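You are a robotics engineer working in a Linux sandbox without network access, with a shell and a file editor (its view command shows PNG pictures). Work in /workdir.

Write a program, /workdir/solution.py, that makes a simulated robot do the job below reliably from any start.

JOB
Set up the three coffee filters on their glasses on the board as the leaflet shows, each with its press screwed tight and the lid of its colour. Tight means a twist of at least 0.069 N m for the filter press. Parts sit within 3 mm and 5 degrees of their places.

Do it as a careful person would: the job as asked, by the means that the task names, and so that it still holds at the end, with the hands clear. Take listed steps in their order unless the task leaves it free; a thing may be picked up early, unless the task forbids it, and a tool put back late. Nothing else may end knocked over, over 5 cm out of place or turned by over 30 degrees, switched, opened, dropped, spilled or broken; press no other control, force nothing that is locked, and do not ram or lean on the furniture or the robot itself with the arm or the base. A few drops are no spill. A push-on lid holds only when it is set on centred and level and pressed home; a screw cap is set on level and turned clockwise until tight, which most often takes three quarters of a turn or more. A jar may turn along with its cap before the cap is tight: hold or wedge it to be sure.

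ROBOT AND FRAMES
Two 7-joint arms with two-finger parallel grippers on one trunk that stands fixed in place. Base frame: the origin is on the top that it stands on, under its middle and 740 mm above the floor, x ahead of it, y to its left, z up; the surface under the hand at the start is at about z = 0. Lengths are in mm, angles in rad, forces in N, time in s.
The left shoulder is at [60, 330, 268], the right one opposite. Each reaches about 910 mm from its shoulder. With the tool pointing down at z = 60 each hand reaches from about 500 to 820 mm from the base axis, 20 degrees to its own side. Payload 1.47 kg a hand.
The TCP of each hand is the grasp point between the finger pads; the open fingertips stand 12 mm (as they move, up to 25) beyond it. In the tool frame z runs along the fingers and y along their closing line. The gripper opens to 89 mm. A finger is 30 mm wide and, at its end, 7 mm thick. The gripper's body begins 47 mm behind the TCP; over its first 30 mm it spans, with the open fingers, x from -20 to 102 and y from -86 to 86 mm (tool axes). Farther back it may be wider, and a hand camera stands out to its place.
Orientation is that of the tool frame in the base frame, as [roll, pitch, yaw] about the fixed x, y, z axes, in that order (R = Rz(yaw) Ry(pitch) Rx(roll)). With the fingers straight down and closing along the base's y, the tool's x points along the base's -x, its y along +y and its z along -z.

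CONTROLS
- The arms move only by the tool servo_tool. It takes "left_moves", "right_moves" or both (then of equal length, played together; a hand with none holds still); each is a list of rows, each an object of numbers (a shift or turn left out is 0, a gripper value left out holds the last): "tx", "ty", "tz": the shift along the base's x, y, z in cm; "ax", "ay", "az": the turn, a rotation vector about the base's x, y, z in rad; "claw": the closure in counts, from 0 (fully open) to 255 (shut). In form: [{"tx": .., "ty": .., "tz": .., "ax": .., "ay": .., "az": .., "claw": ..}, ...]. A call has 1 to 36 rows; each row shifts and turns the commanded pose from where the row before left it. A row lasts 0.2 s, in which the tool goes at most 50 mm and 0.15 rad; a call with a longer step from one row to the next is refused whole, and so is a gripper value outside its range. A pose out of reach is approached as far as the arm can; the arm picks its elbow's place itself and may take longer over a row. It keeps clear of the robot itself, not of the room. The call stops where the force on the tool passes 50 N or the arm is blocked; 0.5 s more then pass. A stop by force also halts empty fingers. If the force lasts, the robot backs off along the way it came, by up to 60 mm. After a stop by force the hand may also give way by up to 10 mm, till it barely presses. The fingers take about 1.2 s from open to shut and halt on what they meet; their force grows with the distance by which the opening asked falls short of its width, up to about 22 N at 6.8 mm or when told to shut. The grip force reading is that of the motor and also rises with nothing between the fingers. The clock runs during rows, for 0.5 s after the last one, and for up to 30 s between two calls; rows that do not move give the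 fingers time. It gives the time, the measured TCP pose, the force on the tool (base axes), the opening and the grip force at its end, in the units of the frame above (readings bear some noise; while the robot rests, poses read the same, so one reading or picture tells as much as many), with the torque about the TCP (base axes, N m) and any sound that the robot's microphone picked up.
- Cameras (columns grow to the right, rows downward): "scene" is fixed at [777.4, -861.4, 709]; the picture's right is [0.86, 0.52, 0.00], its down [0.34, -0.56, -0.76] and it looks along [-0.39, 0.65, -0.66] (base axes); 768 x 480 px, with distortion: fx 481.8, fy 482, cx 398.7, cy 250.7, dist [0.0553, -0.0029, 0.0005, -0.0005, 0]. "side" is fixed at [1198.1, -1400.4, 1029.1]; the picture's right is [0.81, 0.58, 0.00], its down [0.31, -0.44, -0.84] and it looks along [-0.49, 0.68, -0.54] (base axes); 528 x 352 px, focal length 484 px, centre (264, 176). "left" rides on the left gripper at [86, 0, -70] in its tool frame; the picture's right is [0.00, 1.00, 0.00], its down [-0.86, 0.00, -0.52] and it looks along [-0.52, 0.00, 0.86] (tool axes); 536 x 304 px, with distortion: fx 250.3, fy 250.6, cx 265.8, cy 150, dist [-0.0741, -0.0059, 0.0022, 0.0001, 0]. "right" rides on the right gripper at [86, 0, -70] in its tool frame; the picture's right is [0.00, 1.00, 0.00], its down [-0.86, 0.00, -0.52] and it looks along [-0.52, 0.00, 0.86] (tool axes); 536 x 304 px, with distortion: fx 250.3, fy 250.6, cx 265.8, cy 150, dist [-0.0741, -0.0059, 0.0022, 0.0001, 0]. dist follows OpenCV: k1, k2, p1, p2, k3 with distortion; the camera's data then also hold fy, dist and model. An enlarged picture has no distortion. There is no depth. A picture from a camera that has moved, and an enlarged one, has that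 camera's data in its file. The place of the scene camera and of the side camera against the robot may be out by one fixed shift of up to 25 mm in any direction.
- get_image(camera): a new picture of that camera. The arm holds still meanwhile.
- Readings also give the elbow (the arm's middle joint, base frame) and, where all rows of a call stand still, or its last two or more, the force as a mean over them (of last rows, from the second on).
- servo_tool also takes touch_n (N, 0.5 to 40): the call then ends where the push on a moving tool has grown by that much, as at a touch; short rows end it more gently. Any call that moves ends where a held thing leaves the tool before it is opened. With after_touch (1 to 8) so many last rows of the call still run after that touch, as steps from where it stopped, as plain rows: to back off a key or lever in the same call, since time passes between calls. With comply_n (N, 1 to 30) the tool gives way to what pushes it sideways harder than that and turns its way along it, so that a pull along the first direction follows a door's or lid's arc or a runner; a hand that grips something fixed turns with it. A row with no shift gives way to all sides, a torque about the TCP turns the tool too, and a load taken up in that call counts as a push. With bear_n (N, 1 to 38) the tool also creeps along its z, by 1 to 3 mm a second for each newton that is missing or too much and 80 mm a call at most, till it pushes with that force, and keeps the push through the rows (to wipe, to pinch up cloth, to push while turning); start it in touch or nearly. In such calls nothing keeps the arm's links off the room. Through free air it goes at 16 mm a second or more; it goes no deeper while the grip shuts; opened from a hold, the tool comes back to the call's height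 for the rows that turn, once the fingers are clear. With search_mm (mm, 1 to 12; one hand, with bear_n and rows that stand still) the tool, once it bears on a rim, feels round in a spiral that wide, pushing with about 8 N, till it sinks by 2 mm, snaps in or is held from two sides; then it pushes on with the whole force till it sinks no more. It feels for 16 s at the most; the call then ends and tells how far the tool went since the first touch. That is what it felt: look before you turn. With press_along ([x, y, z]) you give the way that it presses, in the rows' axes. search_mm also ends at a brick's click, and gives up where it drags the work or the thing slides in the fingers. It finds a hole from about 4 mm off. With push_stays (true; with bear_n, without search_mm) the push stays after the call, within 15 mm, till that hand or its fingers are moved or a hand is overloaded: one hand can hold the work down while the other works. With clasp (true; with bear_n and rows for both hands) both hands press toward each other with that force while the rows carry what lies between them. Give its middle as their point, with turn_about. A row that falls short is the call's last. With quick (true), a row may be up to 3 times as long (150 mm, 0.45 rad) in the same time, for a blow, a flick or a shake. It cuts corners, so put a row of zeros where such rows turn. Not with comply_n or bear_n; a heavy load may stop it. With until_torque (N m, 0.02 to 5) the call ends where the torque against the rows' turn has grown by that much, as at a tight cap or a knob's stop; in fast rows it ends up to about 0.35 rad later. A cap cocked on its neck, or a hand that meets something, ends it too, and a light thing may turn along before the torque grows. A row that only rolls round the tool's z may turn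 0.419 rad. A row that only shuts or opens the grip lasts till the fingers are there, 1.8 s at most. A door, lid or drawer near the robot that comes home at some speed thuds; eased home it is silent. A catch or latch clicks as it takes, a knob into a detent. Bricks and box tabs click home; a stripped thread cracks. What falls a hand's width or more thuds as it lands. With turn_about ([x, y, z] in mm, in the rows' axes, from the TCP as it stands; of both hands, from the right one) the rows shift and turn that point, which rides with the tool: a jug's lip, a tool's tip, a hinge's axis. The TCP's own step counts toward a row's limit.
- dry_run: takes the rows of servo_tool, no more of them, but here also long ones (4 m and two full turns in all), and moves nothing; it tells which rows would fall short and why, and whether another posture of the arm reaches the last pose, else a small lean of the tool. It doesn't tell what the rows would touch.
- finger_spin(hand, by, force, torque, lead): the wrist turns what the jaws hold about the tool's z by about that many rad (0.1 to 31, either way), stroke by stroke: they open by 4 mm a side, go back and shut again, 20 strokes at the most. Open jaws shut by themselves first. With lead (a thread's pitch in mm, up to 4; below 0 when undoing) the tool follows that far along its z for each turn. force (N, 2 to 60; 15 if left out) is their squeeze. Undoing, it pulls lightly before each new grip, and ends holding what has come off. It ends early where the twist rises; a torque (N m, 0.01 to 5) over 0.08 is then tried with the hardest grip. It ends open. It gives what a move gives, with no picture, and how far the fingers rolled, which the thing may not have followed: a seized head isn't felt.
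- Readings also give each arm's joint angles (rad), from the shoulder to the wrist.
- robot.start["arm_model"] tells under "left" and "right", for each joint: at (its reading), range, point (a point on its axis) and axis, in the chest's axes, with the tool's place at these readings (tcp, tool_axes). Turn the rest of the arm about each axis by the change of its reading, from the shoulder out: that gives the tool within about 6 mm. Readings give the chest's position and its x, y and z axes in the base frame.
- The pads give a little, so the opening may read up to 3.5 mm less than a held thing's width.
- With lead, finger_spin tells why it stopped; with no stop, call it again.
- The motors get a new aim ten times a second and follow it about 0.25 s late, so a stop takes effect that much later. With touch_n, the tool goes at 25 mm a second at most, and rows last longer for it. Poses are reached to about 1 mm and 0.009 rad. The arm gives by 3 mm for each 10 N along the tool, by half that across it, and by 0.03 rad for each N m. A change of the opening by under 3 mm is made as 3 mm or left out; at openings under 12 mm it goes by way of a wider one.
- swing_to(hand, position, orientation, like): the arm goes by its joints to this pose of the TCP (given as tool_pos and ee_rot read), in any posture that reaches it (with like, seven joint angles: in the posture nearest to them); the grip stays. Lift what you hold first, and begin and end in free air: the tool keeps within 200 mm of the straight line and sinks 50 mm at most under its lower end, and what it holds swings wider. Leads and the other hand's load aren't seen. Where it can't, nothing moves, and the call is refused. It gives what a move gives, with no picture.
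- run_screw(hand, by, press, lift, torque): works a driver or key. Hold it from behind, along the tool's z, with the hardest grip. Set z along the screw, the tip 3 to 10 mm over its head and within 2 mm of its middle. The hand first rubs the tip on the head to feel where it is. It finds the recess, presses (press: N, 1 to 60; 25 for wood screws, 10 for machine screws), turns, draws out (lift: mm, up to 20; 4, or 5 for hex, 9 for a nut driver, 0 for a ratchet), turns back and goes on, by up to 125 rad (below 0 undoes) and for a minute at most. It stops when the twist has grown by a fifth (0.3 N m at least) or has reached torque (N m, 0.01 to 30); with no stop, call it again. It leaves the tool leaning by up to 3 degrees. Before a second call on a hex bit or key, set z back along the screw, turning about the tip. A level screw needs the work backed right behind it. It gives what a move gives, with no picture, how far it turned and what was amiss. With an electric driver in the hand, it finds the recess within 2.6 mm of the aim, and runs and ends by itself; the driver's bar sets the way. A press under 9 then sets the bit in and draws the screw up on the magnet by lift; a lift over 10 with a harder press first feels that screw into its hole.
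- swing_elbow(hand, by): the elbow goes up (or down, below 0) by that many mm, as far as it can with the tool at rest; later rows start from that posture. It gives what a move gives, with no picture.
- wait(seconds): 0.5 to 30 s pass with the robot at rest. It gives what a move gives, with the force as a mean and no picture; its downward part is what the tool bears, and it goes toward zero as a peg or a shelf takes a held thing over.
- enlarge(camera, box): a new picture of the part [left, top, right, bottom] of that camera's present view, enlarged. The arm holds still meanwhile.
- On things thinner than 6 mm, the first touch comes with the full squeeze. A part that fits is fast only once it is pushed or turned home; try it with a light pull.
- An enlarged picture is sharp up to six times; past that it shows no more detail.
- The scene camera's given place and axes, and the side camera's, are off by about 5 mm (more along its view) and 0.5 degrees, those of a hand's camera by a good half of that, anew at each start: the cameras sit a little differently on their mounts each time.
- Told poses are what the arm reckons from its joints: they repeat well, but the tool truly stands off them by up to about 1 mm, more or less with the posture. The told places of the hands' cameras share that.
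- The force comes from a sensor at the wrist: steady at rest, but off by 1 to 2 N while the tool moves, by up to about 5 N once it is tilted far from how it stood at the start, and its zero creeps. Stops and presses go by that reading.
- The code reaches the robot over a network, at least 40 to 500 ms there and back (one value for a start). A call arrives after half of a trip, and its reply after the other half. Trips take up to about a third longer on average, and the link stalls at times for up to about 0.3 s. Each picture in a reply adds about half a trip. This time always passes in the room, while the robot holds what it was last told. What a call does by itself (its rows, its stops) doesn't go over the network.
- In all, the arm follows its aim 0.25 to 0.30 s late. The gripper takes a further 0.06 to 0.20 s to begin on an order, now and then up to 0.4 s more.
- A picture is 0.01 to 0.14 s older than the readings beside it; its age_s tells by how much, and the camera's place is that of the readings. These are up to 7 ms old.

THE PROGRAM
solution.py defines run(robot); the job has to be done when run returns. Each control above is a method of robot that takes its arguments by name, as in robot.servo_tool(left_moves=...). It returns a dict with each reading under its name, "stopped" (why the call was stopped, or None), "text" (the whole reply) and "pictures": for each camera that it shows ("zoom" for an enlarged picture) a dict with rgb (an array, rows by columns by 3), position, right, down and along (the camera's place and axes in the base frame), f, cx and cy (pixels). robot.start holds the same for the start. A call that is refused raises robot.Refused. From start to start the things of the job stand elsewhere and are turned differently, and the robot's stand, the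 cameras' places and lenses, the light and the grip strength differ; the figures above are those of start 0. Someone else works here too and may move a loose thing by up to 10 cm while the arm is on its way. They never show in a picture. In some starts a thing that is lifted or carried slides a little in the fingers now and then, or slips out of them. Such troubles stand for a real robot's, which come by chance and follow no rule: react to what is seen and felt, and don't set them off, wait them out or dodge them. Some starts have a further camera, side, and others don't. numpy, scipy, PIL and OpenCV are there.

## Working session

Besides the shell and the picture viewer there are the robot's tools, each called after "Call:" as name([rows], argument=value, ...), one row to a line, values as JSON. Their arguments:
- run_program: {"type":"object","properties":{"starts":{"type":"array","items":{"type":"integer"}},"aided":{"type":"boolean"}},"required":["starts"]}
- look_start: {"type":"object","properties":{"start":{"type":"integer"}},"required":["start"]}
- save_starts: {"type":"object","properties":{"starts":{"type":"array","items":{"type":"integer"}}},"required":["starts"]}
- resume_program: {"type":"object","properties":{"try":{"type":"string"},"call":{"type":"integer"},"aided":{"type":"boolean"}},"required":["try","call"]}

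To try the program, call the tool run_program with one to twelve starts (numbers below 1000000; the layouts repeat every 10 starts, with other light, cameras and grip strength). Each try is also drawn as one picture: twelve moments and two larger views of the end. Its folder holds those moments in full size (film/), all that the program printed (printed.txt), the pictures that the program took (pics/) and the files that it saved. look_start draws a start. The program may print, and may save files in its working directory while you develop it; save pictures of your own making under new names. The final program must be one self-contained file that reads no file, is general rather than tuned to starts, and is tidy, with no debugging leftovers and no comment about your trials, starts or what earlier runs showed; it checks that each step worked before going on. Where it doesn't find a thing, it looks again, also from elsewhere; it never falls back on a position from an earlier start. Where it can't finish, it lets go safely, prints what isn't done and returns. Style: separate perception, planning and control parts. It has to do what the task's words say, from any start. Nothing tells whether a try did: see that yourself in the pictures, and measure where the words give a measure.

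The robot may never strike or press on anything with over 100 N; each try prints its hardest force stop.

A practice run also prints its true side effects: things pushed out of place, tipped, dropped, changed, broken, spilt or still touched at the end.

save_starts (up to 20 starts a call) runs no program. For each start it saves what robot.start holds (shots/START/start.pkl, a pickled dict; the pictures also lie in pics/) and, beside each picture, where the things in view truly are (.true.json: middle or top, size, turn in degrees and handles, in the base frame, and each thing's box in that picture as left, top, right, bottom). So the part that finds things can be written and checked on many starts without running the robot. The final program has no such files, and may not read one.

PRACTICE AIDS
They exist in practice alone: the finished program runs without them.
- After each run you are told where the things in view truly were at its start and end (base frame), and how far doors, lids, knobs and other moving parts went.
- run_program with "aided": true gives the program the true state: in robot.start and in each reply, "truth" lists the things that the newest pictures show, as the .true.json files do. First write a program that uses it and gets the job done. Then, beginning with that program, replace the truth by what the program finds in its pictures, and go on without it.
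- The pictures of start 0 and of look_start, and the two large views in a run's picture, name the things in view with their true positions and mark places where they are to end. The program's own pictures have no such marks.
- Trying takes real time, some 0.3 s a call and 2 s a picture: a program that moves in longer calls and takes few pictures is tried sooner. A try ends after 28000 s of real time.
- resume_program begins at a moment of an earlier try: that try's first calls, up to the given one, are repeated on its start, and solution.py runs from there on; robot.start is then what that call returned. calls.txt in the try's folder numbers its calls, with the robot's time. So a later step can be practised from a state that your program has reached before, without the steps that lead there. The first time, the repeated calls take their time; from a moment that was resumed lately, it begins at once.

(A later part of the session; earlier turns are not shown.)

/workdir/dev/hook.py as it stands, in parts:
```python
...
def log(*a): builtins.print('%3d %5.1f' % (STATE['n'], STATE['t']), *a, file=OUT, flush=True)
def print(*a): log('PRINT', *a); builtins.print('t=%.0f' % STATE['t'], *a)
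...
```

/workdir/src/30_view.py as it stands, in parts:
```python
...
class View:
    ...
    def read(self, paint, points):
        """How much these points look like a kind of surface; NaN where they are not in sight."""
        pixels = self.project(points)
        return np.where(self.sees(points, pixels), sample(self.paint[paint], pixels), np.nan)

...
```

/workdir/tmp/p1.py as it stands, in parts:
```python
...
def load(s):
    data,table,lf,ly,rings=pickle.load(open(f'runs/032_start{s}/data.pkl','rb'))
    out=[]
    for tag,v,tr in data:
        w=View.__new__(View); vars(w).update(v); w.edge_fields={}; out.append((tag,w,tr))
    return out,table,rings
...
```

Call:
run_program(starts=[156,150,106,105,159,128,138,133,141,147], aided=true)

```text
start 156: the program ran to its end; ended at 812 s after 491 calls; force stops 0; side effects: none; picture: runs/049_start156/film.png
truly, at the start (base frame, mm): serving board middle [292.0, 297.0, 14.0], turned -150.0 degrees; small glass middle [492.0, 388.0, 38.0], turned -141.0 degrees; red filter cup middle [112.0, 27.0, 27.0], turned -134.0 degrees; red filter lid middle [355.0, 525.0, 21.0], turned -145.0 degrees; small glass middle [617.0, 372.0, 38.0], turned -156.0 degrees; gold filter cup middle [121.0, -113.0, 27.0], turned -146.0 degrees; gold filter lid middle [436.0, 447.0, 21.0], turned -116.0 degrees; small glass middle [650.0, 497.0, 38.0], turned -163.0 degrees; blue filter cup middle [214.0, 59.0, 27.0], turned -154.0 degrees; blue filter lid middle [582.0, 590.0, 21.0], turned -150.0 degrees; filter press middle [136.0, 160.0, 23.0], turned -151.0 degrees; filter press middle [22.0, 160.0, 23.0], turned -143.0 degrees; filter press middle [79.0, -49.0, 23.0], turned -125.0 degrees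; leaflet middle [436.0, 61.0, 133.0], turned -135.0 degrees
truly, at the end (base frame, mm): serving board middle [292.0, 297.0, 14.0], turned -150.0 degrees; small glass middle [210.0, 249.0, 58.0], turned -59.0 degrees; red filter cup middle [376.0, 344.0, 116.0], turned 109.0 degrees; red filter lid middle [376.0, 344.0, 158.0], turned -110.0 degrees; small glass middle [293.0, 297.0, 58.0], turned 3.0 degrees; gold filter cup middle [293.0, 298.0, 116.0], turned 79.0 degrees; gold filter lid middle [293.0, 299.0, 158.0], turned 171.0 degrees; small glass middle [376.0, 344.0, 58.0], turned -177.0 degrees; blue filter cup middle [210.0, 249.0, 116.0], turned 42.0 degrees; blue filter lid middle [210.0, 249.0, 158.0], turned -174.0 degrees; filter press middle [293.0, 298.0, 134.0], turned -146.0 degrees; filter press middle [376.0, 344.0, 134.0], turned 18.0 degrees
t=811 The three filters are set up.

start 150: the program ran to its end; ended at 1094 s after 614 calls; force stops 0; side effects: none; picture: runs/049_start150/film.png
truly, at the start (base frame, mm): serving board middle [343.0, -243.0, 14.0], turned -39.0 degrees; small glass middle [334.0, -62.0, 38.0], turned -46.0 degrees; red filter cup middle [615.0, -369.0, 27.0], turned -44.0 degrees; red filter lid middle [98.0, -123.0, 21.0], turned -18.0 degrees; small glass middle [193.0, 40.0, 38.0], turned -50.0 degrees; gold filter cup middle [725.0, -390.0, 27.0], turned -50.0 degrees; gold filter lid middle [194.0, -82.0, 21.0], turned -32.0 degrees; small glass middle [270.0, 103.0, 38.0], turned -34.0 degrees; blue filter cup middle [550.0, -269.0, 27.0], turned -38.0 degrees; blue filter lid middle [83.0, 114.0, 21.0], turned -40.0 degrees; filter press middle [441.0, -436.0, 23.0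], turned -26.0 degrees; filter press middle [545.0, -510.0, 23.0], turned -36.0 degrees; filter press middle [628.0, -529.0, 23.0], turned -13.0 degrees; leaflet middle [588.0, -34.0, 133.0], turned -34.0 degrees
truly, at the end (base frame, mm): serving board middle [343.0, -243.0, 14.0], turned -39.0 degrees; small glass middle [417.0, -304.0, 58.0], turned 0.0 degrees; red filter cup middle [267.0, -183.0, 116.0], turned 55.0 degrees; red filter lid middle [266.0, -183.0, 158.0], turned -18.0 degrees; small glass middle [344.0, -243.0, 58.0], turned 82.0 degrees; gold filter cup middle [344.0, -244.0, 116.0], turned -74.0 degrees; gold filter lid middle [343.0, -244.0, 158.0], turned -68.0 degrees; small glass middle [268.0, -183.0, 58.0], turned -158.0 degrees; blue filter cup middle [417.0, -303.0, 116.0], turned 23.0 degrees; blue filter lid middle [416.0, -303.0, 158.0], turned -136.0 degrees; filter press middle [267.0, -183.0, 134.0], turned -70.0 degrees; filter press middle [344.0, -244.0, 134.0], turned 99.0 degrees; filter press middle [417.0, -303.0, 134.0], turned -81.0 degrees
t=192 Setback: things on the table have moved
t=430 Setback: the right arm was stopped: stopped (right hand): the held thing left the tool; the commanded pose is now the measured one
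t=1094 The three filters are set up.

start 106: the program ran to its end; ended at 709 s after 519 calls; force stops 0; side effects: none; picture: runs/049_start106/film.png
truly, at the start (base frame, mm): serving board middle [292.0, 297.0, 14.0], turned -150.0 degrees; small glass middle [492.0, 388.0, 38.0], turned -141.0 degrees; red filter cup middle [112.0, 27.0, 27.0], turned -134.0 degrees; red filter lid middle [355.0, 525.0, 21.0], turned -145.0 degrees; small glass middle [617.0, 372.0, 38.0], turned -156.0 degrees; gold filter cup middle [121.0, -113.0, 27.0], turned -146.0 degrees; gold filter lid middle [436.0, 447.0, 21.0], turned -116.0 degrees; small glass middle [650.0, 497.0, 38.0], turned -163.0 degrees; blue filter cup middle [214.0, 59.0, 27.0], turned -154.0 degrees; blue filter lid middle [582.0, 590.0, 21.0], turned -150.0 degrees; filter press middle [136.0, 160.0, 23.0], turned -151.0 degrees; filter press middle [22.0, 160.0, 23.0], turned -143.0 degrees; filter press middle [79.0, -49.0, 23.0], turned -125.0 degrees; leaflet middle [436.0, 61.0, 133.0], turned -135.0 degrees
truly, at the end (base frame, mm): serving board middle [292.0, 297.0, 14.0], turned -150.0 degrees; small glass middle [210.0, 249.0, 58.0], turned -48.0 degrees; red filter cup middle [376.0, 343.0, 116.0], turned 136.0 degrees; red filter lid middle [376.0, 342.0, 158.0], turned 179.0 degrees; small glass middle [292.0, 296.0, 58.0], turned 9.0 degrees; gold filter cup middle [293.0, 295.0, 116.0], turned -116.0 degrees; gold filter lid middle [293.0, 295.0, 158.0], turned -141.0 degrees; small glass middle [375.0, 343.0, 58.0], turned 62.0 degrees; blue filter cup middle [209.0, 250.0, 116.0], turned 39.0 degrees; blue filter lid middle [210.0, 249.0, 158.0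], turned 160.0 degrees; filter press middle [293.0, 295.0, 134.0], turned -157.0 degrees; filter press middle [209.0, 250.0, 134.0], turned 162.0 degrees; leaflet middle [436.0, 61.0, 133.0], turned -135.0 degrees
t=627 Setback: things on the table have moved
t=709 The three filters are set up.

start 105: the program ran to its end; ended at 786 s after 509 calls; force stops 0; side effects: none; picture: runs/049_start105/film.png
truly, at the start (base frame, mm): serving board middle [396.0, -35.0, 14.0], turned -155.0 degrees; small glass middle [612.0, -95.0, 38.0], turned -164.0 degrees; red filter cup middle [178.0, -162.0, 27.0], turned -172.0 degrees; red filter lid middle [741.0, 103.0, 21.0], turned -169.0 degrees; small glass middle [712.0, -62.0, 38.0], turned 163.0 degrees; gold filter cup middle [14.0, -208.0, 27.0], turned -178.0 degrees; gold filter lid middle [495.0, 140.0, 21.0], turned -158.0 degrees; small glass middle [812.0, -83.0, 38.0], turned -171.0 degrees; blue filter cup middle [181.0, -54.0, 27.0], turned 173.0 degrees; blue filter lid middle [828.0, 71.0, 21.0], turned 149.0 degrees; filter press middle [200.0, 62.0, 23.0], turned 173.0 degrees; filter press middle [97.0, -7.0, 23.0], turned 148.0 degrees; filter press middle [-3.0, -110.0, 23.0], turned -142.0 degrees; leaflet middle [440.0, -325.0, 133.0], turned -178.0 degrees
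truly, at the end (base frame, mm): serving board middle [396.0, -35.0, 14.0], turned -155.0 degrees; small glass middle [312.0, -75.0, 58.0], turned -85.0 degrees; red filter cup middle [483.0, 6.0, 116.0], turned -72.0 degrees; red filter lid middle [484.0, 6.0, 158.0], turned 106.0 degrees; small glass middle [397.0, -36.0, 58.0], turned -115.0 degrees; gold filter cup middle [398.0, -36.0, 116.0], turned -158.0 degrees; gold filter lid middle [398.0, -37.0, 158.0], turned 153.0 degrees; small glass middle [483.0, 6.0, 58.0], turned 136.0 degrees; blue filter cup middle [311.0, -75.0, 116.0], turned 128.0 degrees; blue filter lid middle [311.0, -75.0, 158.0], turned 17.0 degrees; filter press middle [483.0, 6.0, 134.0], turned 109.0 degrees; filter press middle [311.0, -75.0, 134.0], turned 94.0 degrees; filter press middle [398.0, -36.0, 134.0], turned 143.0 degrees; leaflet middle [440.0, -325.0, 133.0], turned -178.0 degrees
t=786 The three filters are set up.

start 159: the program ran to its end; ended at 882 s after 645 calls; force stops 0; side effects: none; picture: runs/049_start159/film.png
truly, at the start (base frame, mm): serving board middle [332.0, -185.0, 14.0], turned -82.0 degrees; small glass middle [459.0, -69.0, 38.0], turned -110.0 degrees; red filter cup middle [433.0, -512.0, 27.0], turned -91.0 degrees; red filter lid middle [172.0, 123.0, 21.0], turned -74.0 degrees; small glass middle [468.0, 104.0, 38.0], turned -85.0 degrees; gold filter cup middle [457.0, -595.0, 27.0], turned -93.0 degrees; gold filter lid middle [195.0, -75.0, 21.0], turned -118.0 degrees; small glass middle [490.0, 196.0, 38.0], turned -58.0 degrees; blue filter cup middle [457.0, -425.0, 27.0], turned -68.0 degrees; blue filter lid middle [314.0, 229.0, 21.0], turned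 -57.0 degrees; filter press middle [340.0, -439.0, 23.0], turned -75.0 degrees; filter press middle [169.0, -502.0, 23.0], turned -112.0 degrees; filter press middle [301.0, -530.0, 23.0], turned -75.0 degrees; leaflet middle [636.0, -188.0, 133.0], turned -87.0 degrees
truly, at the end (base frame, mm): serving board middle [333.0, -185.0, 14.0], turned -82.0 degrees; small glass middle [321.0, -90.0, 58.0], turned -55.0 degrees; red filter cup middle [321.0, -89.0, 116.0], turned -119.0 degrees; red filter lid middle [321.0, -90.0, 158.0], turned -38.0 degrees; small glass middle [333.0, -183.0, 58.0], turned -67.0 degrees; gold filter cup middle [334.0, -183.0, 116.0], turned -20.0 degrees; gold filter lid middle [335.0, -183.0, 158.0], turned -154.0 degrees; small glass middle [347.0, -278.0, 58.0], turned -52.0 degrees; blue filter cup middle [348.0, -277.0, 116.0], turned -124.0 degrees; blue filter lid middle [349.0, -278.0, 158.0], turned -69.0 degrees; filter press middle [334.0, -183.0, 134.0], turned -10.0 degrees; filter press middle [348.0, -277.0, 134.0], turned -110.0 degrees; filter press middle [321.0, -89.0, 134.0], turned 27.0 degrees
t=717 Setback: the red lid is not where it was
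t=882 The three filters are set up.

start 128: the program ran to its end; ended at 716 s after 494 calls; force stops 0; side effects: none; picture: runs/049_start128/film.png
truly, at the start (base frame, mm): serving board middle [381.0, 206.0, 14.0], turned -156.0 degrees; small glass middle [571.0, 308.0, 38.0], turned -130.0 degrees; red filter cup middle [191.0, -62.0, 27.0], turned -123.0 degrees; red filter lid middle [498.0, 514.0, 21.0], turned -109.0 degrees; small glass middle [621.0, 383.0, 38.0], turned -147.0 degrees; gold filter cup middle [144.0, -145.0, 27.0], turned -121.0 degrees; gold filter lid middle [507.0, 394.0, 21.0], turned -125.0 degrees; small glass middle [716.0, 449.0, 38.0], turned -124.0 degrees; blue filter cup middle [369.0, -54.0, 27.0], turned -163.0 degrees; blue filter lid middle [605.0, 511.0, 21.0], turned -134.0 degrees; filter press middle [171.0, 115.0, 23.0], turned -157.0 degrees; filter press middle [120.0, 61.0, 23.0], turned -111.0 degrees; filter press middle [46.0, -98.0, 23.0], turned -140.0 degrees; leaflet middle [647.0, 63.0, 133.0], turned -132.0 degrees
truly, at the end (base frame, mm): serving board middle [381.0, 205.0, 14.0], turned -156.0 degrees; small glass middle [295.0, 166.0, 58.0], turned 156.0 degrees; red filter cup middle [470.0, 243.0, 116.0], turned 24.0 degrees; red filter lid middle [470.0, 244.0, 158.0], turned -85.0 degrees; small glass middle [383.0, 204.0, 58.0], turned 138.0 degrees; gold filter cup middle [383.0, 205.0, 116.0], turned -20.0 degrees; gold filter lid middle [382.0, 204.0, 158.0], turned -89.0 degrees; small glass middle [470.0, 243.0, 58.0], turned 172.0 degrees; blue filter cup middle [294.0, 165.0, 116.0], turned 160.0 degrees; blue filter lid middle [295.0, 165.0, 158.0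], turned 94.0 degrees; filter press middle [383.0, 205.0, 134.0], turned 151.0 degrees; filter press middle [470.0, 243.0, 134.0], turned -132.0 degrees; filter press middle [294.0, 165.0, 134.0], turned -129.0 degrees
t=716 The three filters are set up.

start 138: the program ran to its end; ended at 784 s after 539 calls; force stops 0; side effects: none; picture: runs/049_start138/film.png
truly, at the start (base frame, mm): serving board middle [381.0, 206.0, 14.0], turned -156.0 degrees; small glass middle [571.0, 308.0, 38.0], turned -130.0 degrees; red filter cup middle [191.0, -62.0, 27.0], turned -123.0 degrees; red filter lid middle [498.0, 514.0, 21.0], turned -109.0 degrees; small glass middle [621.0, 383.0, 38.0], turned -147.0 degrees; gold filter cup middle [144.0, -145.0, 27.0], turned -121.0 degrees; gold filter lid middle [507.0, 394.0, 21.0], turned -125.0 degrees; small glass middle [716.0, 449.0, 38.0], turned -124.0 degrees; blue filter cup middle [369.0, -54.0, 27.0], turned -163.0 degrees; blue filter lid middle [605.0, 511.0, 21.0], turned -134.0 degrees; filter press middle [171.0, 115.0, 23.0], turned -157.0 degrees; filter press middle [120.0, 61.0, 23.0], turned -111.0 degrees; filter press middle [46.0, -98.0, 23.0], turned -140.0 degrees; leaflet middle [647.0, 63.0, 133.0], turned -132.0 degrees
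truly, at the end (base frame, mm): serving board middle [381.0, 206.0, 14.0], turned -156.0 degrees; small glass middle [295.0, 166.0, 58.0], turned 168.0 degrees; red filter cup middle [470.0, 243.0, 116.0], turned 154.0 degrees; red filter lid middle [469.0, 243.0, 158.0], turned -133.0 degrees; small glass middle [383.0, 205.0, 58.0], turned -145.0 degrees; gold filter cup middle [383.0, 205.0, 116.0], turned -7.0 degrees; gold filter lid middle [384.0, 205.0, 158.0], turned 151.0 degrees; small glass middle [470.0, 243.0, 58.0], turned -102.0 degrees; blue filter cup middle [295.0, 167.0, 116.0], turned -172.0 degrees; blue filter lid middle [296.0, 167.0, 158.0], turned 154.0 degrees; filter press middle [383.0, 205.0, 134.0], turned -172.0 degrees; filter press middle [470.0, 243.0, 134.0], turned -131.0 degrees
t=80 Setback: the glass is not where it was
t=784 The three filters are set up.

start 133: the program ran to its end; ended at 999 s after 589 calls; force stops 0; side effects: none; picture: runs/049_start133/film.png
truly, at the start (base frame, mm): serving board middle [454.0, 25.0, 14.0], turned 174.0 degrees; small glass middle [606.0, -102.0, 38.0], turned 174.0 degrees; red filter cup middle [219.0, -132.0, 27.0], turned -170.0 degrees; red filter lid middle [763.0, 179.0, 21.0], turned 153.0 degrees; small glass middle [712.0, -56.0, 38.0], turned -165.0 degrees; gold filter cup middle [97.0, -76.0, 27.0], turned -175.0 degrees; gold filter lid middle [703.0, 47.0, 21.0], turned 157.0 degrees; small glass middle [857.0, -19.0, 38.0], turned -166.0 degrees; blue filter cup middle [346.0, -146.0, 27.0], turned -180.0 degrees; blue filter lid middle [833.0, 76.0, 21.0], turned -170.0 degrees; filter press middle [237.0, -26.0, 23.0], turned 168.0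 degrees; filter press middle [245.0, 68.0, 23.0], turned -163.0 degrees; filter press middle [25.0, 133.0, 23.0], turned 173.0 degrees; leaflet middle [500.0, -335.0, 133.0], turned -180.0 degrees
truly, at the end (base frame, mm): serving board middle [454.0, 25.0, 14.0], turned 174.0 degrees; small glass middle [452.0, 25.0, 58.0], turned -140.0 degrees; red filter cup middle [548.0, 15.0, 116.0], turned -53.0 degrees; red filter lid middle [549.0, 15.0, 158.0], turned 69.0 degrees; small glass middle [547.0, 15.0, 58.0], turned 157.0 degrees; gold filter cup middle [453.0, 24.0, 116.0], turned 148.0 degrees; gold filter lid middle [453.0, 24.0, 158.0], turned 25.0 degrees; small glass middle [358.0, 34.0, 58.0], turned 178.0 degrees; blue filter cup middle [359.0, 34.0, 116.0], turned 118.0 degrees; blue filter lid middle [359.0, 33.0, 158.0], turned 58.0 degrees; filter press middle [548.0, 15.0, 134.0], turned -96.0 degrees; filter press middle [453.0, 24.0, 134.0], turned 138.0 degrees; filter press middle [359.0, 34.0, 134.0], turned -94.0 degrees; leaflet middle [500.0, -335.0, 133.0], turned -180.0 degrees
t=272 Setback: things on the table have moved
t=999 The three filters are set up.

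start 141: the program ran to its end; ended at 835 s after 512 calls; force stops 0; side effects: none; picture: runs/049_start141/film.png
truly, at the start (base frame, mm): serving board middle [401.0, 47.0, 14.0], turned 173.0 degrees; small glass middle [556.0, -150.0, 38.0], turned -170.0 degrees; red filter cup middle [96.0, -85.0, 27.0], turned 176.0 degrees; red filter lid middle [626.0, -58.0, 21.0], turned 178.0 degrees; small glass middle [684.0, -164.0, 38.0], turned 147.0 degrees; gold filter cup middle [-24.0, -125.0, 27.0], turned 155.0 degrees; gold filter lid middle [647.0, 70.0, 21.0], turned 178.0 degrees; small glass middle [809.0, -166.0, 38.0], turned -179.0 degrees; blue filter cup middle [261.0, -132.0, 27.0], turned 148.0 degrees; blue filter lid middle [769.0, 29.0, 21.0], turned -171.0 degrees; filter press middle [173.0, 74.0, 23.0], turned 157.0 degrees; filter press middle [113.0, -1.0, 23.0], turned -142.0 degrees; filter press middle [89.0, 69.0, 23.0], turned 174.0 degrees; leaflet middle [515.0, -332.0, 133.0], turned -178.0 degrees
truly, at the end (base frame, mm): serving board middle [401.0, 47.0, 14.0], turned 173.0 degrees; small glass middle [308.0, 58.0, 58.0], turned -65.0 degrees; red filter cup middle [495.0, 34.0, 116.0], turned -128.0 degrees; red filter lid middle [495.0, 34.0, 158.0], turned -170.0 degrees; small glass middle [401.0, 46.0, 58.0], turned -108.0 degrees; gold filter cup middle [401.0, 47.0, 116.0], turned 74.0 degrees; gold filter lid middle [401.0, 47.0, 158.0], turned -170.0 degrees; small glass middle [494.0, 34.0, 58.0], turned 131.0 degrees; blue filter cup middle [308.0, 58.0, 116.0], turned -111.0 degrees; blue filter lid middle [308.0, 58.0, 158.0], turned 45.0 degrees; filter press middle [401.0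, 47.0, 134.0], turned 151.0 degrees; filter press middle [495.0, 34.0, 134.0], turned -167.0 degrees; filter press middle [308.0, 58.0, 134.0], turned 158.0 degrees; leaflet middle [515.0, -332.0, 133.0], turned -178.0 degrees
t=834 The three filters are set up.

start 147: the program ran to its end; ended at 751 s after 508 calls; force stops 0; side effects: none; picture: runs/049_start147/film.png
truly, at the start (base frame, mm): serving board middle [359.0, 198.0, 14.0], turned -134.0 degrees; small glass middle [550.0, 303.0, 38.0], turned -157.0 degrees; red filter cup middle [219.0, -84.0, 27.0], turned -141.0 degrees; red filter lid middle [485.0, 472.0, 21.0], turned -154.0 degrees; small glass middle [613.0, 367.0, 38.0], turned -151.0 degrees; gold filter cup middle [102.0, -153.0, 27.0], turned -150.0 degrees; gold filter lid middle [320.0, 372.0, 21.0], turned -111.0 degrees; small glass middle [757.0, 384.0, 38.0], turned -163.0 degrees; blue filter cup middle [255.0, 0.0, 27.0], turned -135.0 degrees; blue filter lid middle [631.0, 487.0, 21.0], turned -154.0 degrees; filter press middle [154.0, 118.0, 23.0], turned -99.0 degrees; filter press middle [182.0, 41.0, 23.0], turned -114.0 degrees; filter press middle [136.0, -12.0, 23.0], turned -109.0 degrees; leaflet middle [576.0, 49.0, 133.0], turned -146.0 degrees
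truly, at the end (base frame, mm): serving board middle [359.0, 198.0, 14.0], turned -134.0 degrees; small glass middle [294.0, 130.0, 58.0], turned 79.0 degrees; red filter cup middle [426.0, 265.0, 116.0], turned -43.0 degrees; red filter lid middle [426.0, 265.0, 158.0], turned -131.0 degrees; small glass middle [360.0, 197.0, 58.0], turned 146.0 degrees; gold filter cup middle [360.0, 196.0, 116.0], turned -26.0 degrees; gold filter lid middle [360.0, 196.0, 158.0], turned -110.0 degrees; small glass middle [426.0, 266.0, 58.0], turned 26.0 degrees; blue filter cup middle [295.0, 131.0, 116.0], turned -80.0 degrees; blue filter lid middle [295.0, 130.0, 158.0], turned -106.0 degrees; filter press middle [295.0, 131.0, 134.0], turned -152.0 degrees; filter press middle [360.0, 196.0, 134.0], turned -10.0 degrees; filter press middle [426.0, 265.0, 134.0], turned -92.0 degrees
t=751 The three filters are set up.
```

```bash
cd /workdir && cat > dev/offs.py <<'EOF'
import pickle, sys, numpy as np
np.set_printoptions(precision=1, suppress=True, linewidth=200)
allr=[]
for d in sys.argv[1:]:
    LOG,_=pickle.load(open(d+'/log.pkl','rb'))
    tr=[r['truth'] for s,c,k,r in LOG if 'truth' in r and c in('get_image','enlarge')]
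    board=[t for T in tr for t in T if 'board' in t['name']][-1]
    c=np.array(board['centre'][:2]); y=np.radians(board['turn'] if 'turn' in board else board['yaw'])
    rings=[c+i*95*np.array([np.cos(y),np.sin(y)]) for i in(-1,0,1)]
    out=[]
    for ring in rings:
        p={}
        for T in tr:
            for t in T:
                if np.linalg.norm(np.array(t['centre'][:2])-ring)<12:
                    for n,z in(('glass',58),('cup',116),('lid',158)):
                        if t['name'].endswith(n) and abs(t['centre'][2]-z)<2: p[n]=np.array(t['centre'][:2])
        if len(p)==3:
            n=np.linalg.norm
            out.append([n(p['glass']-ring),n(p['cup']-p['glass']),n(p['lid']-p['cup']),n(p['cup']-ring),n(p['lid']-ring),n(p['lid']-p['glass'])])
    if out: print(d, np.array(out).max(0), len(out)); allr+=out
a=np.array(allr); print('g-r c-g l-c c-r l-r l-g'); print(a.mean(0), np.percentile(a,90,axis=0), a.max(0))
print(board)
EOF
python dev/offs.py runs/049_* runs/048_* runs/035_*
```

```text
runs/049_start105 [2.1 1.  1.  2.2 2.8 1.4] 3
runs/049_start106 [1.7 1.4 1.4 2.3 3.  1.4] 3
runs/049_start128 [2.3 1.4 1.4 2.3 2.2 1. ] 3
runs/049_start133 [2.  1.4 1.  1.4 2.  2. ] 3
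runs/049_start138 [2.8 1.  1.  2.8 3.2 1.4] 3
runs/049_start141 [1.9 1.  0.  1.5 1.5 1. ] 3
runs/049_start147 [1.4 1.4 1.  2.4 2.2 1. ] 3
runs/049_start150 [1.2 1.  1.  2.2 3.2 2. ] 3
runs/049_start156 [1.8 1.  1.  1.8 2.2 2. ] 3
runs/049_start159 [2.  1.4 1.4 2.7 3.  2. ] 3
runs/048_start46 [1.8 1.4 1.4 2.3 3.  2. ] 3
runs/035_start30 [1.7 1.4 1.  2.2 2.2 1.4] 3
runs/035_start31 [2.2 1.  1.  2.2 2.2 1.4] 3
runs/035_start32 [2. 1. 0. 2. 2. 1.] 3
runs/035_start34 [2.  1.  1.  3.  3.3 2. ] 3
runs/035_start35 [2.1 1.4 1.4 2.4 2.4 1.4] 3
runs/035_start36 [1.  1.  1.4 1.7 3.  2.2] 3
runs/035_start37 [1.7 1.  1.  1.7 2.5 1.4] 3
runs/035_start38 [2.3 1.  1.  2.3 3.3 1.4] 3
runs/035_start39 [2.2 1.4 1.  3.  3.8 2.2] 3
g-r c-g l-c c-r l-r l-g
[1.4 0.8 0.7 1.7 1.9 1.1] [2.2 1.4 1.  2.4 3.1 2. ] [2.8 1.4 1.4 3.  3.8 2.2]
{'name': 'serving board', 'centre': [332.0, -185.0, 14.0], 'size': [300.0, 100.0, 28.0], 'yaw': -82.0, 'tilt': 0, 'foot_top_z': [0.0, 28.0]}
```

```bash
cd /workdir && grep -E "calib " runs/049_start138/out.txt | cut -c1-220; awk '/>> put/{n++} n>=1 && n<=3' runs/049_start138/out.txt | grep -A12 ">> put" | cut -c1-170 | head -45
```

```text
 27  29.9 calib [-0.8  1.2 -0.1] [0.15, -0.19, 0.13] [array([468.3, 243.9]), array([381.5, 205.3]), array([294.7, 166.6])] [[381.0, 206.0, 14.0]]
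 44  55.5 calib [0.4 1.2 1.4] [0.16, -0.34, 0.08] [array([468.4, 243.6]), array([381.3, 205.8]), array([294.1, 167.9])] [[381.0, 206.0, 14.0]]
114 185.9 >> put cpu 47
115 187.7    l swing  [646.6 234.5 226.7] F [ 0.   0.  -1.1] Tz 0.00 gap 52.4  
116 189.5    l swing  [474.8 175.3 170.5] F [-0.1  0.  -1. ] Tz 0.00 gap 52.4  
118 190.6 held glass [-0.  -0.1  0. ] 0.0 m 0.44 err [ 0.4 -1.2 -1.9] tilt 0
119 190.6 fit  gold ring moved [ 0.4 -1.4  0. ] tilt 0.0 match 0.58 
120 193.1    l servo  [469.2 239.5 171.3] F [ 0.   0.  -1.2] Tz 0.01 gap 52.4  
121 194.8    l servo  [468.9 239.  101.3] F [ 0.   0.1 -1.4] Tz -0.01 gap 52.4  
122 197.3    l servo {'touch_n': 3} [468.6 238.9  88.5] F [0.3 0.4 0.3] Tz 0.01 gap 52.4 stopped in row 9 (left hand): the force on the tool changed by as much as was ask
123 198.6    l servo  [468.6 238.9  88.4] F [ 0.4  0.3 -0.1] Tz 0.01 gap 66.5  
124 200.2    l servo  [468.8 238.9 170.6] F [ 0.1  0.3 -0.2] Tz -0.01 gap 66.5  
125 200.2 fit  glass moved [ 0.4 -0.2  0. ] tilt 0.0 match 0.57 err [ 0.3 -1.  -0.5] tilt 0
125 200.2 >> transfer cpu 48
125 200.2 >> take cpu 49
--
138 216.3 >> put cpu 50
139 217.7    l swing  [572.3 306.7 222.5] F [-0.1  0.5 -1.2] Tz 0.00 gap 52.0  
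140 219.5    l swing  [372.4 178.8 187.6] F [ 0.   0.5 -1. ] Tz 0.00 gap 52.0  
142 220.6 SLID glass [-0.7  0.1 -3.8] 0.8 m 0.53 err [ 0.2 -0.9 -1.4] tilt 1
143 220.6 fit  gold ring moved [ 0.  -1.5  0. ] tilt 0.0 match 0.60 
144 222.8    l servo  [381.3 204.  183.5] F [ 0.6  0.4 -0.9] Tz 0.00 gap 52.0  
145 224.9    l servo  [381.5 204.   94.3] F [ 0.1  0.4 -0.8] Tz 0.01 gap 52.4  
146 227.7    l servo {'touch_n': 3} [381.6 203.5  78.2] F [-0.3  0.6  0.3] Tz -0.01 gap 52.4 stopped in row 11 (left hand): the force on the tool changed by as much as wa
147 229.0    l servo  [381.6 203.5  78.2] F [ 0.   0.  -0.2] Tz 0.00 gap 66.5  
148 230.8    l servo  [380.7 203.5 183.6] F [ 0.   0.4 -0.2] Tz 0.00 gap 66.5  
149 230.8 fit  glass moved [ 0.9 -0.6  0. ] tilt 0.0 match 0.55 err [ 0.2 -0.3 -0.5] tilt 0
149 230.8 >> transfer cpu 51
149 230.8 >> take cpu 52
--
162 248.1 >> put cpu 53
163 249.9    l swing  [435.7 181.8 242.2] F [ 0.   0.2 -1.1] Tz 0.01 gap 52.4  
164 251.4    l swing  [285.5 141.3 188. ] F [ 0.   0.2 -0.9] Tz 0.01 gap 52.4  
166 252.5 held glass [-0.  0.  0.] -0.0 m 0.51 err [-0.8 -1.1 -1.9] tilt 0
167 252.5 fit  gold ring moved [-0.3 -1.9  0. ] tilt 0.0 match 0.59 
168 255.1    l servo  [293.6 165.2 187.9] F [ 0.2  0.  -1.1] Tz 0.00 gap 52.4  
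169 257.1    l servo  [293.8 166.   98.8] F [ 0.   0.6 -0.9] Tz 0.01 gap 52.4  
170 259.6    l servo {'touch_n': 3} [294.3 165.7  85.6] F [-0.4  0.5  0.4] Tz 0.00 gap 52.4 stopped in row 9 (left hand): the force on the tool changed by as much as was 
171 260.9    l servo  [294.3 165.7  85.6] F [0.1 0.3 0. ] Tz 0.00 gap 67.2  
172 262.9    l servo  [293.5 165.9 188.3] F [ 0.   0.1 -0.2] Tz 0.00 gap 67.2  
173 262.9 fit  glass moved [ 0.5 -0.2  0. ] tilt 0.0 match 0.53 err [ 0.3 -0.2 -0.5] tilt 0
173 262.9 >> transfer cpu 54
173 262.9 >> take cpu 55
```

```bash
cd /workdir && cat > dev/drift.py <<'EOF'
import pickle, sys, numpy as np
np.set_printoptions(precision=2, suppress=True, linewidth=200)
rows=[]
for d in sys.argv[1:]:
    LOG,_=pickle.load(open(d+'/log.pkl','rb'))
    tr=[(i,r['truth']) for i,(s,c,k,r) in enumerate(LOG) if 'truth' in r and c in('get_image','enlarge')]
    board=[t for _,T in tr for t in T if 'board' in t['name']][-1]
    c=np.array(board['centre'][:2]); y=np.radians(board['yaw'])
    for ring in [c+i*95*np.array([np.cos(y),np.sin(y)]) for i in(-1,0,1)]:
        scr=[(i,s) for i,(s,c_,k,r) in enumerate(LOG) if 'bear_n' in k and np.linalg.norm(np.array(r[s+'_tool_pos'][:2])-ring)<15]
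        if not scr: continue
        i0,i1,side=scr[0][0],scr[-1][0],scr[-1][1]
        out=ring-np.array([60,330 if side=='left' else -330]); out/=np.linalg.norm(out); F=np.array([out,[-out[1],out[0]]])
        def at(n,z,lo,hi):
            p=[t['centre'][:2] for i,T in tr if lo<i<hi for t in T if t['name'].endswith(n) and abs(t['centre'][2]-z)<2 and np.linalg.norm(t['centre'][:2]-ring)<12]
            return np.array(p) if p else None
        g0,g1,c0,c1=at('glass',58,0,i0),at('glass',58,i1,1e9),at('cup',116,0,i0),at('cup',116,i1,1e9)
        l=at('lid',158,i1,1e9)
        if any(x is None for x in(g0,g1,c0,c1,l)): continue
        rows.append(np.concatenate([F@(g0[0]-ring),F@(g0[-1]-g0[0]),F@(g1[0]-g0[-1]),F@(g1[-1]-g1[0]),F@(c0[-1]-g0[-1]),F@(c1[0]-c0[-1]),F@(l[-1]-c1[-1]),F@(l[-1]-ring)]))
a=np.array(rows); print(len(a))
for i,n in enumerate(['glass-ring','glass drift till screw','glass drift in screw','glass after','cup-glass','cup drift in screw','lid-cup','lid-ring']): print('%-24s'%n,a[:,2*i:2*i+2].mean(0),a[:,2*i:2*i+2].std(0))
EOF
python dev/drift.py runs/049_* runs/035_*
```

```text
57
glass-ring               [ 0.05 -0.58] [0.91 0.71]
glass drift till screw   [-0.03 -0.06] [0.32 0.26]
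glass drift in screw     [0.52 0.16] [0.58 0.67]
glass after              [0.04 0.01] [0.16 0.15]
cup-glass                [0.12 0.07] [0.8  0.72]
cup drift in screw       [0.54 0.24] [0.99 1.05]
lid-cup                  [ 0.09 -0.1 ] [0.62 0.59]
lid-ring                 [ 0.93 -0.61] [1.22 1.33]
```

```bash
cd /workdir && cat > dev/ringerr.py <<'EOF'
import pickle, sys, re, numpy as np
np.set_printoptions(precision=2, suppress=True, linewidth=200)
rows=[]; cal={}
for d in sys.argv[1:]:
    txt=open(d+'/out.txt').read()
    cs=[np.array([[float(x) for x in m.split(',')] for m in re.findall(r'array\(\[([^\]]*)\]\)',l)]) for l in txt.split('\n') if ' calib ' in l and 'array' in l]
    if len(cs)!=2: continue
    cal.setdefault(int(d.split('start')[1])%10,[]).append((cs[0],cs[1]))
    LOG,FITS=pickle.load(open(d+'/log.pkl','rb'))
    ring=(cs[0]+cs[1])/2
    for i,f in enumerate(FITS):
        if f['shape']=='ring' and f['n']>60 and f['shifts'][0][1]==7:
            k=np.argmin(np.linalg.norm(ring-f['found'][0][:2],axis=1))
            g=[h for h in FITS[i+1:i+4] if h['shape']=='glass' and h['shifts'][0][1]==6 and np.linalg.norm(h['foot'][:2]-ring[k])<8]
            if not g: continue
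            t=[t['centre'][:2] for t in g[0]['truth'] if 'glass' in t['name'] and np.linalg.norm(t['centre'][:2]-ring[k])<8]
            if t: rows.append([*(f['found'][0][:2]-ring[k]),*(t[0]-ring[k]),*(g[0]['found'][0][:2]-ring[k])])
a=np.array(rows); print(len(a),'rms lookout',a[:,:2].std(0),'true glass',a[:,2:4].std(0),a[:,2:4].mean(0),'seen glass',a[:,4:].std(0))
x=a[:,:2].ravel(); y=a[:,2:4].ravel(); z=a[:,4:].ravel(); print('slope true~lookout',x@y/(x@x),'resid',(y-x*(x@y)/(x@x)).std(), 'resid slope1',(y-x).std(),'true-seen',(y-z).std())
for k,v in sorted(cal.items()):
    v=np.array(v); print(k,len(v),'L-R',(v[:,0]-v[:,1]).mean(0).ravel(),'scatter',v.mean(1).std(0).mean())
EOF
python dev/ringerr.py runs/049_* runs/035_* runs/04[0-8]_*
```

```text
77 rms lookout [0.74 0.63] true glass [0.74 0.8 ] [ 0.2  -0.36] seen glass [1.1  0.89]
slope true~lookout 0.6078723407329656 resid 0.6550537512824854 resid slope1 0.6900772680308763 true-seen 0.8057623827025564
0 2 L-R [1.3  0.6  1.2  0.5  1.   0.25] scatter 0.22083333333332908
1 2 L-R [ 0.3   0.95  0.25  0.4   0.15 -0.15] scatter 0.2333333333333242
2 1 L-R [1.  0.7 1.  0.5 1.  0.3] scatter 0.0
3 2 L-R [ 0.75 -0.35  0.75 -0.3   0.65 -0.2 ] scatter 0.35833333333333367
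4 2 L-R [0.95 0.95 0.95 0.75 1.   0.6 ] scatter 0.03333333333333558
5 3 L-R [0.2  0.2  0.13 0.4  0.07 0.53] scatter 0.3152529289631632
6 7 L-R [-0.57  0.17 -0.76  0.54 -0.99  0.91] scatter 0.32602070208784356
7 2 L-R [0.05 0.4  0.15 0.4  0.2  0.35] scatter 0.4958333333333324
8 3 L-R [-0.33 -0.5  -0.17 -0.8  -0.03 -1.17] scatter 0.21279407031695408
9 2 L-R [-0.25  0.75 -0.45  0.8  -0.7   0.7 ] scatter 0.3125000000000024
```

View /workdir/start0/pics/000_scene.png

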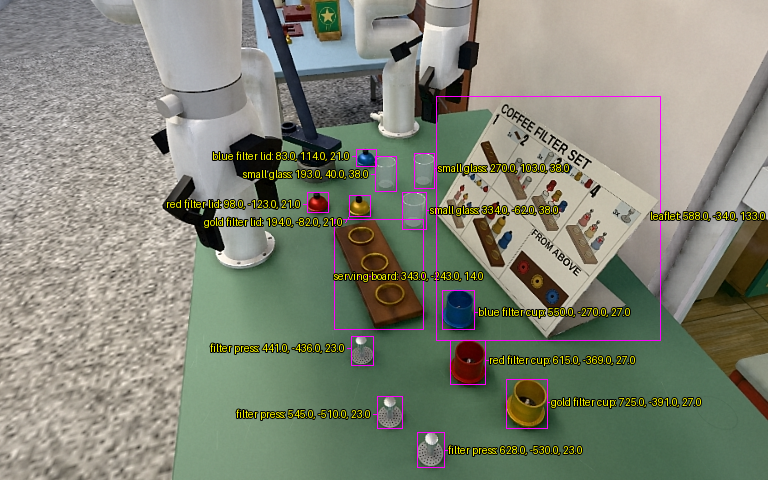

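```bash
cd /workdir && cat > tmp/dr.py <<'EOF'
import pickle, sys, numpy as np
np.set_printoptions(precision=1, suppress=True, linewidth=200)
LOG,_=pickle.load(open(sys.argv[1]+'/log.pkl','rb'))
idx=[i for i,(s,c,k,r) in enumerate(LOG) if 'until_torque' in k and k['bear_n']>20]
for j in idx[:int(sys.argv[2])]:
    p=np.array(LOG[j][3][LOG[j][0]+'_tool_pos'][:2]); last=None
    for i in range(j-48,j+5):
        s,c,k,r=LOG[i]
        T=r.get('truth',[])
        g=[(t['name'][-3:],t['centre'][:2],t['yaw']) for t in T if np.linalg.norm(t['centre'][:2]-p)<10 and 'board' not in t['name']]
        if i>j-7 or i==j-48 or [x[:2] for x in g]!=last: print(i-j,c[:5],{a:b for a,b in k.items() if a.endswith(('_n','torque'))},np.array(r.get(s+'_tool_pos',[0])),np.array(r.get(s+'_ft_force',[0])),g)
        last=[x[:2] for x in g]
    print()
EOF
python tmp/dr.py runs/049_start150 2 | cut -c1-210
```

```text
-48 enlar {} [0] [0] [('ass', [417.0, -303.0], 3.0), ('cup', [416.0, -303.0], 34.0)]
-46 servo {} [ 415.2 -302.7  234.2] [ 0.8  0.2 -0.3] [('ass', [417.0, -303.0], 3.0), ('cup', [416.0, -303.0], 34.0), ('ess', [415.0, -303.0], -73.0)]
-43 servo {} [ 415.3 -302.2  173.9] [0.8 0.  0.3] [('ass', [417.0, -303.0], 3.0), ('cup', [416.0, -303.0], 34.0), ('ess', [416.0, -303.0], -73.0)]
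-33 servo {'bear_n': 9, 'until_torque': 0.12} [ 415.3 -303.6  183.5] [ 2.3 -0.8  8.6] [('ass', [416.0, -303.0], 2.0), ('cup', [415.0, -303.0], 33.0), ('ess', [415.0, -303.0], 23.0)]
-32 servo {} [ 414.6 -303.4  184. ] [0.8 0.2 0.5] [('ass', [417.0, -303.0], 2.0), ('cup', [416.0, -303.0], 33.0), ('ess', [416.0, -303.0], 24.0)]
-28 servo {'bear_n': 9.0} [ 415.1 -303.4  183.3] [1.9 0.2 9.5] [('ass', [416.0, -303.0], 2.0), ('cup', [416.0, -303.0], 33.0), ('ess', [416.0, -303.0], 24.0)]
-27 servo {'bear_n': 9, 'until_torque': 0.12} [ 415.7 -304.   182.7] [ 2.  0. 10.] [('ass', [416.0, -303.0], 1.0), ('cup', [416.0, -304.0], 31.0), ('ess', [415.0, -304.0], 120.0)]
-26 servo {} [ 415.5 -303.1  183.4] [0.8 0.2 0.3] [('ass', [416.0, -303.0], 1.0), ('cup', [416.0, -303.0], 32.0), ('ess', [416.0, -303.0], 120.0)]
-22 servo {'bear_n': 9.0} [ 414.9 -303.4  182.6] [-0.1  1.1  8.8] [('ass', [417.0, -303.0], 1.0), ('cup', [416.0, -303.0], 32.0), ('ess', [416.0, -303.0], 120.0)]
-21 servo {'bear_n': 9, 'until_torque': 0.12} [ 415.4 -303.7  182.2] [ 0.8 -1.2  8.8] [('ass', [416.0, -303.0], 1.0), ('cup', [415.0, -303.0], 29.0), ('ess', [415.0, -303.0], -143.0)]
-20 servo {} [ 414.4 -302.9  182.8] [0.9 0.3 0.5] [('ass', [416.0, -303.0], 1.0), ('cup', [417.0, -303.0], 29.0), ('ess', [417.0, -303.0], -143.0)]
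-17 servo {'touch_n': 3} [ 415.4 -303.1  182.3] [0.9 0.4 0.9] [('ass', [417.0, -303.0], 1.0), ('cup', [417.0, -303.0], 29.0), ('ess', [417.0, -303.0], -143.0)]
-16 servo {'bear_n': 9.0} [ 415.7 -303.   182.1] [-0.1 -0.1 10.4] [('ass', [417.0, -303.0], 1.0), ('cup', [418.0, -303.0], 29.0), ('ess', [418.0, -303.0], -143.0)]
-15 servo {'bear_n': 9, 'until_torque': 0.12} [ 415.3 -303.5  181.4] [ 1.3 -0.7  9.1] [('ass', [416.0, -303.0], 0.0), ('cup', [415.0, -302.0], 25.0), ('ess', [415.0, -302.0], -46.0)]
-14 servo {} [ 415.5 -302.9  182.9] [0.9 0.2 0.3] [('ass', [416.0, -303.0], 0.0), ('cup', [416.0, -303.0], 26.0), ('ess', [416.0, -303.0], -46.0)]
-10 servo {'bear_n': 9.0} [ 415.2 -302.9  181.7] [0.  0.8 9. ] [('ass', [417.0, -303.0], 0.0), ('cup', [416.0, -303.0], 26.0), ('ess', [416.0, -303.0], -46.0)]
-9 servo {'bear_n': 9, 'until_torque': 0.12} [ 415.4 -303.6  181.4] [0.8 0.6 8.5] [('ass', [417.0, -303.0], 0.0), ('cup', [417.0, -304.0], 22.0), ('ess', [417.0, -304.0], -65.0)]
-8 servo {} [ 414.8 -303.4  182.5] [0.8 0.  0.1] [('ass', [417.0, -303.0], 0.0), ('cup', [416.0, -304.0], 21.0), ('ess', [416.0, -304.0], -65.0)]
-6 servo {} [ 414.6 -303.2  188.3] [0.5 0.  0.6] [('ass', [417.0, -303.0], 0.0), ('cup', [416.0, -304.0], 21.0), ('ess', [416.0, -304.0], -65.0)]
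-5 servo {'touch_n': 3} [ 414.7 -303.3  181.7] [0.7 0.3 0.7] [('ass', [417.0, -303.0], 0.0), ('cup', [416.0, -304.0], 21.0), ('ess', [416.0, -304.0], -65.0)]
-4 servo {'bear_n': 9.0} [ 415.1 -303.2  181.6] [ 0.4 -0.3  8.7] [('ass', [417.0, -303.0], 0.0), ('cup', [417.0, -304.0], 21.0), ('ess', [417.0, -304.0], -65.0)]
-3 servo {'bear_n': 18.0} [ 416.  -303.1  181.6] [-0.7  0.7 18.9] [('ass', [417.0, -303.0], 0.0), ('cup', [417.0, -304.0], 21.0), ('ess', [417.0, -304.0], -65.0)]
-2 servo {'bear_n': 27.0} [ 415.8 -303.2  181.5] [-0.4  0.3 26.4] [('ass', [417.0, -303.0], 0.0), ('cup', [417.0, -304.0], 21.0), ('ess', [417.0, -304.0], -65.0)]
-1 servo {'bear_n': 27} [ 415.5 -303.5  181.5] [ 0.4  1.  27.9] [('ass', [417.0, -304.0], 0.0), ('cup', [417.0, -304.0], 21.0), ('ess', [417.0, -304.0], -65.0)]
0 servo {'bear_n': 27, 'until_torque': 0.12} [ 415.7 -303.5  181.8] [0.7 0.  1.5] [('ass', [417.0, -304.0], 0.0), ('cup', [417.0, -303.0], 23.0), ('ess', [417.0, -303.0], -81.0)]
1 servo {} [ 415.4 -301.7  187.6] [1.1 0.2 0.3] [('ass', [417.0, -304.0], 0.0), ('cup', [417.0, -303.0], 23.0), ('ess', [417.0, -303.0], -81.0)]
2 servo {} [ 415.5 -302.   187.4] [1.1 0.1 0.1] [('ass', [417.0, -304.0], 0.0), ('cup', [417.0, -303.0], 23.0), ('ess', [417.0, -303.0], -81.0)]
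3 servo {} [ 415.2 -302.1  223.8] [ 0.9  0.1 -0.1] [('ass', [417.0, -304.0], 0.0), ('cup', [417.0, -303.0], 23.0), ('ess', [417.0, -303.0], -81.0)]
4 servo {} [ 415.5 -302.2  223.5] [1.1 0.  0.1] [('ass', [417.0, -304.0], 0.0), ('cup', [417.0, -303.0], 23.0), ('ess', [417.0, -303.0], -81.0)]

-48 enlar {} [0] [0] [('ass', [344.0, -242.0], 85.0), ('cup', [344.0, -242.0], -62.0)]
-46 servo {} [ 343.1 -243.2  246.2] [1.  0.1 0. ] [('ass', [344.0, -242.0], 85.0), ('cup', [344.0, -242.0], -62.0), ('ess', [343.0, -242.0], 108.0)]
-45 servo {} [ 343.1 -243.7  209.8] [ 1.1 -0.1  0.2] [('ass', [344.0, -242.0], 85.0), ('cup', [344.0, -242.0], -62.0), ('ess', [342.0, -243.0], 108.0)]
-44 servo {'touch_n': 3} [ 343.9 -243.5  174.1] [1.1 0.  0.4] [('ass', [344.0, -242.0], 85.0), ('cup', [343.0, -243.0], -62.0), ('ess', [343.0, -243.0], 108.0)]
-35 servo {'touch_n': 3} [ 342.8 -242.6  184. ] [0.6 0.1 0.7] [('ass', [344.0, -242.0], 85.0), ('cup', [344.0, -242.0], -62.0), ('ess', [344.0, -242.0], 108.0)]
-33 servo {'bear_n': 9, 'until_torque': 0.12} [ 343.  -243.1  183.2] [ 1.8 -0.6  9. ] [('ass', [344.0, -242.0], 85.0), ('cup', [343.0, -242.0], -63.0), ('ess', [343.0, -242.0], -156.0)]
-29 servo {'touch_n': 3} [ 343.4 -242.8  183.4] [ 0.6 -0.1  0.6] [('ass', [344.0, -242.0], 85.0), ('cup', [343.0, -242.0], -63.0), ('ess', [344.0, -242.0], -156.0)]
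-28 servo {'bear_n': 9.0} [ 343.2 -242.7  183.3] [1.1 0.1 8.8] [('ass', [344.0, -242.0], 85.0), ('cup', [344.0, -242.0], -63.0), ('ess', [343.0, -242.0], -156.0)]
-27 servo {'bear_n': 9, 'until_torque': 0.12} [ 343.3 -242.5  182.6] [ 1.9 -0.1  9. ] [('ass', [344.0, -243.0], 84.0), ('cup', [343.0, -243.0], -64.0), ('ess', [343.0, -243.0], -59.0)]
-26 servo {} [ 342.7 -243.1  183.6] [ 0.9 -0.2  0.3] [('ass', [344.0, -243.0], 84.0), ('cup', [345.0, -242.0], -64.0), ('ess', [345.0, -242.0], -59.0)]
-21 servo {'bear_n': 9, 'until_torque': 0.12} [ 343.3 -243.7  182.1] [ 0.6 -1.6  9.3] [('ass', [344.0, -243.0], 83.0), ('cup', [343.0, -242.0], -68.0), ('ess', [343.0, -242.0], 37.0)]
-20 servo {} [ 342.2 -242.2  183. ] [0.8 0.1 0.2] [('ass', [344.0, -243.0], 83.0), ('cup', [344.0, -243.0], -68.0), ('ess', [344.0, -243.0], 37.0)]
-17 servo {'touch_n': 3} [ 343.2 -242.3  182.3] [ 0.6 -0.1  0.7] [('ass', [344.0, -243.0], 83.0), ('cup', [345.0, -242.0], -68.0), ('ess', [345.0, -242.0], 37.0)]
-16 servo {'bear_n': 9.0} [ 343.  -242.7  182.1] [ 0.7  0.6 10.1] [('ass', [344.0, -243.0], 83.0), ('cup', [345.0, -243.0], -68.0), ('ess', [345.0, -243.0], 37.0)]
-15 servo {'bear_n': 9, 'until_torque': 0.12} [ 342.9 -243.1  181.5] [ 0.4 -1.5  9. ] [('ass', [344.0, -243.0], 83.0), ('cup', [343.0, -242.0], -71.0), ('ess', [343.0, -242.0], 133.0)]
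-14 servo {} [ 342.3 -242.4  182.5] [ 0.8 -0.1 -0.1] [('ass', [344.0, -243.0], 83.0), ('cup', [345.0, -243.0], -71.0), ('ess', [345.0, -243.0], 134.0)]
-10 servo {'bear_n': 9.0} [ 343.3 -242.9  181.6] [ 1.   0.6 10.5] [('ass', [344.0, -243.0], 83.0), ('cup', [345.0, -244.0], -71.0), ('ess', [345.0, -244.0], 134.0)]
-9 servo {'bear_n': 9, 'until_torque': 0.12} [ 342.8 -243.   181.6] [1.7 0.7 8.2] [('ass', [344.0, -243.0], 82.0), ('cup', [344.0, -244.0], -75.0), ('ess', [344.0, -244.0], 115.0)]
-8 servo {} [ 343.5 -242.8  182.4] [ 0.8 -0.2  0. ] [('ass', [344.0, -243.0], 82.0), ('cup', [345.0, -243.0], -75.0), ('ess', [345.0, -243.0], 115.0)]
-6 servo {} [ 342.6 -242.9  188.5] [ 0.9 -0.2 -0.3] [('ass', [344.0, -243.0], 82.0), ('cup', [345.0, -243.0], -75.0), ('ess', [345.0, -243.0], 115.0)]
-5 servo {'touch_n': 3} [ 342.8 -242.5  181.5] [ 0.8 -0.1  0.3] [('ass', [344.0, -243.0], 82.0), ('cup', [345.0, -243.0], -75.0), ('ess', [345.0, -243.0], 115.0)]
-4 servo {'bear_n': 9.0} [ 343.2 -242.8  181.4] [-0.2 -0.3 10.7] [('ass', [344.0, -243.0], 82.0), ('cup', [345.0, -243.0], -75.0), ('ess', [345.0, -243.0], 115.0)]
-3 servo {'bear_n': 18.0} [ 342.9 -242.3  181.3] [ 0.4 -0.8 17.3] [('ass', [344.0, -243.0], 82.0), ('cup', [345.0, -243.0], -75.0), ('ess', [345.0, -243.0], 115.0)]
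-2 servo {'bear_n': 27.0} [ 342.7 -242.4  181.2] [ 1.1 -0.1 27. ] [('ass', [344.0, -243.0], 82.0), ('cup', [345.0, -243.0], -76.0), ('ess', [345.0, -243.0], 115.0)]
-1 servo {'bear_n': 27} [ 343.1 -243.1  181.5] [ 0.3  0.5 26.9] [('ass', [344.0, -243.0], 82.0), ('cup', [345.0, -243.0], -76.0), ('ess', [345.0, -243.0], 115.0)]
0 servo {'bear_n': 27, 'until_torque': 0.12} [ 343.3 -242.7  181.8] [ 0.2 -0.2  2. ] [('ass', [344.0, -243.0], 82.0), ('cup', [344.0, -243.0], -75.0), ('ess', [344.0, -243.0], 99.0)]
1 servo {} [ 343.2 -241.2  187.9] [ 0.7 -0.1 -0.3] [('ass', [344.0, -243.0], 82.0), ('cup', [344.0, -243.0], -75.0), ('ess', [344.0, -243.0], 99.0)]
2 servo {} [ 343.3 -241.5  188.4] [ 0.9 -0.4 -0.1] [('ass', [344.0, -243.0], 82.0), ('cup', [344.0, -243.0], -75.0), ('ess', [344.0, -243.0], 99.0)]
3 servo {} [ 342.7 -241.8  224.2] [ 0.5 -0.3  0.1] [('ass', [344.0, -243.0], 82.0), ('cup', [344.0, -243.0], -75.0), ('ess', [344.0, -243.0], 99.0)]
4 servo {} [ 342.9 -241.9  223.9] [ 0.6 -0.3 -0.1] [('ass', [344.0, -243.0], 82.0), ('cup', [344.0, -243.0], -75.0), ('ess', [344.0, -243.0], 99.0)]
```

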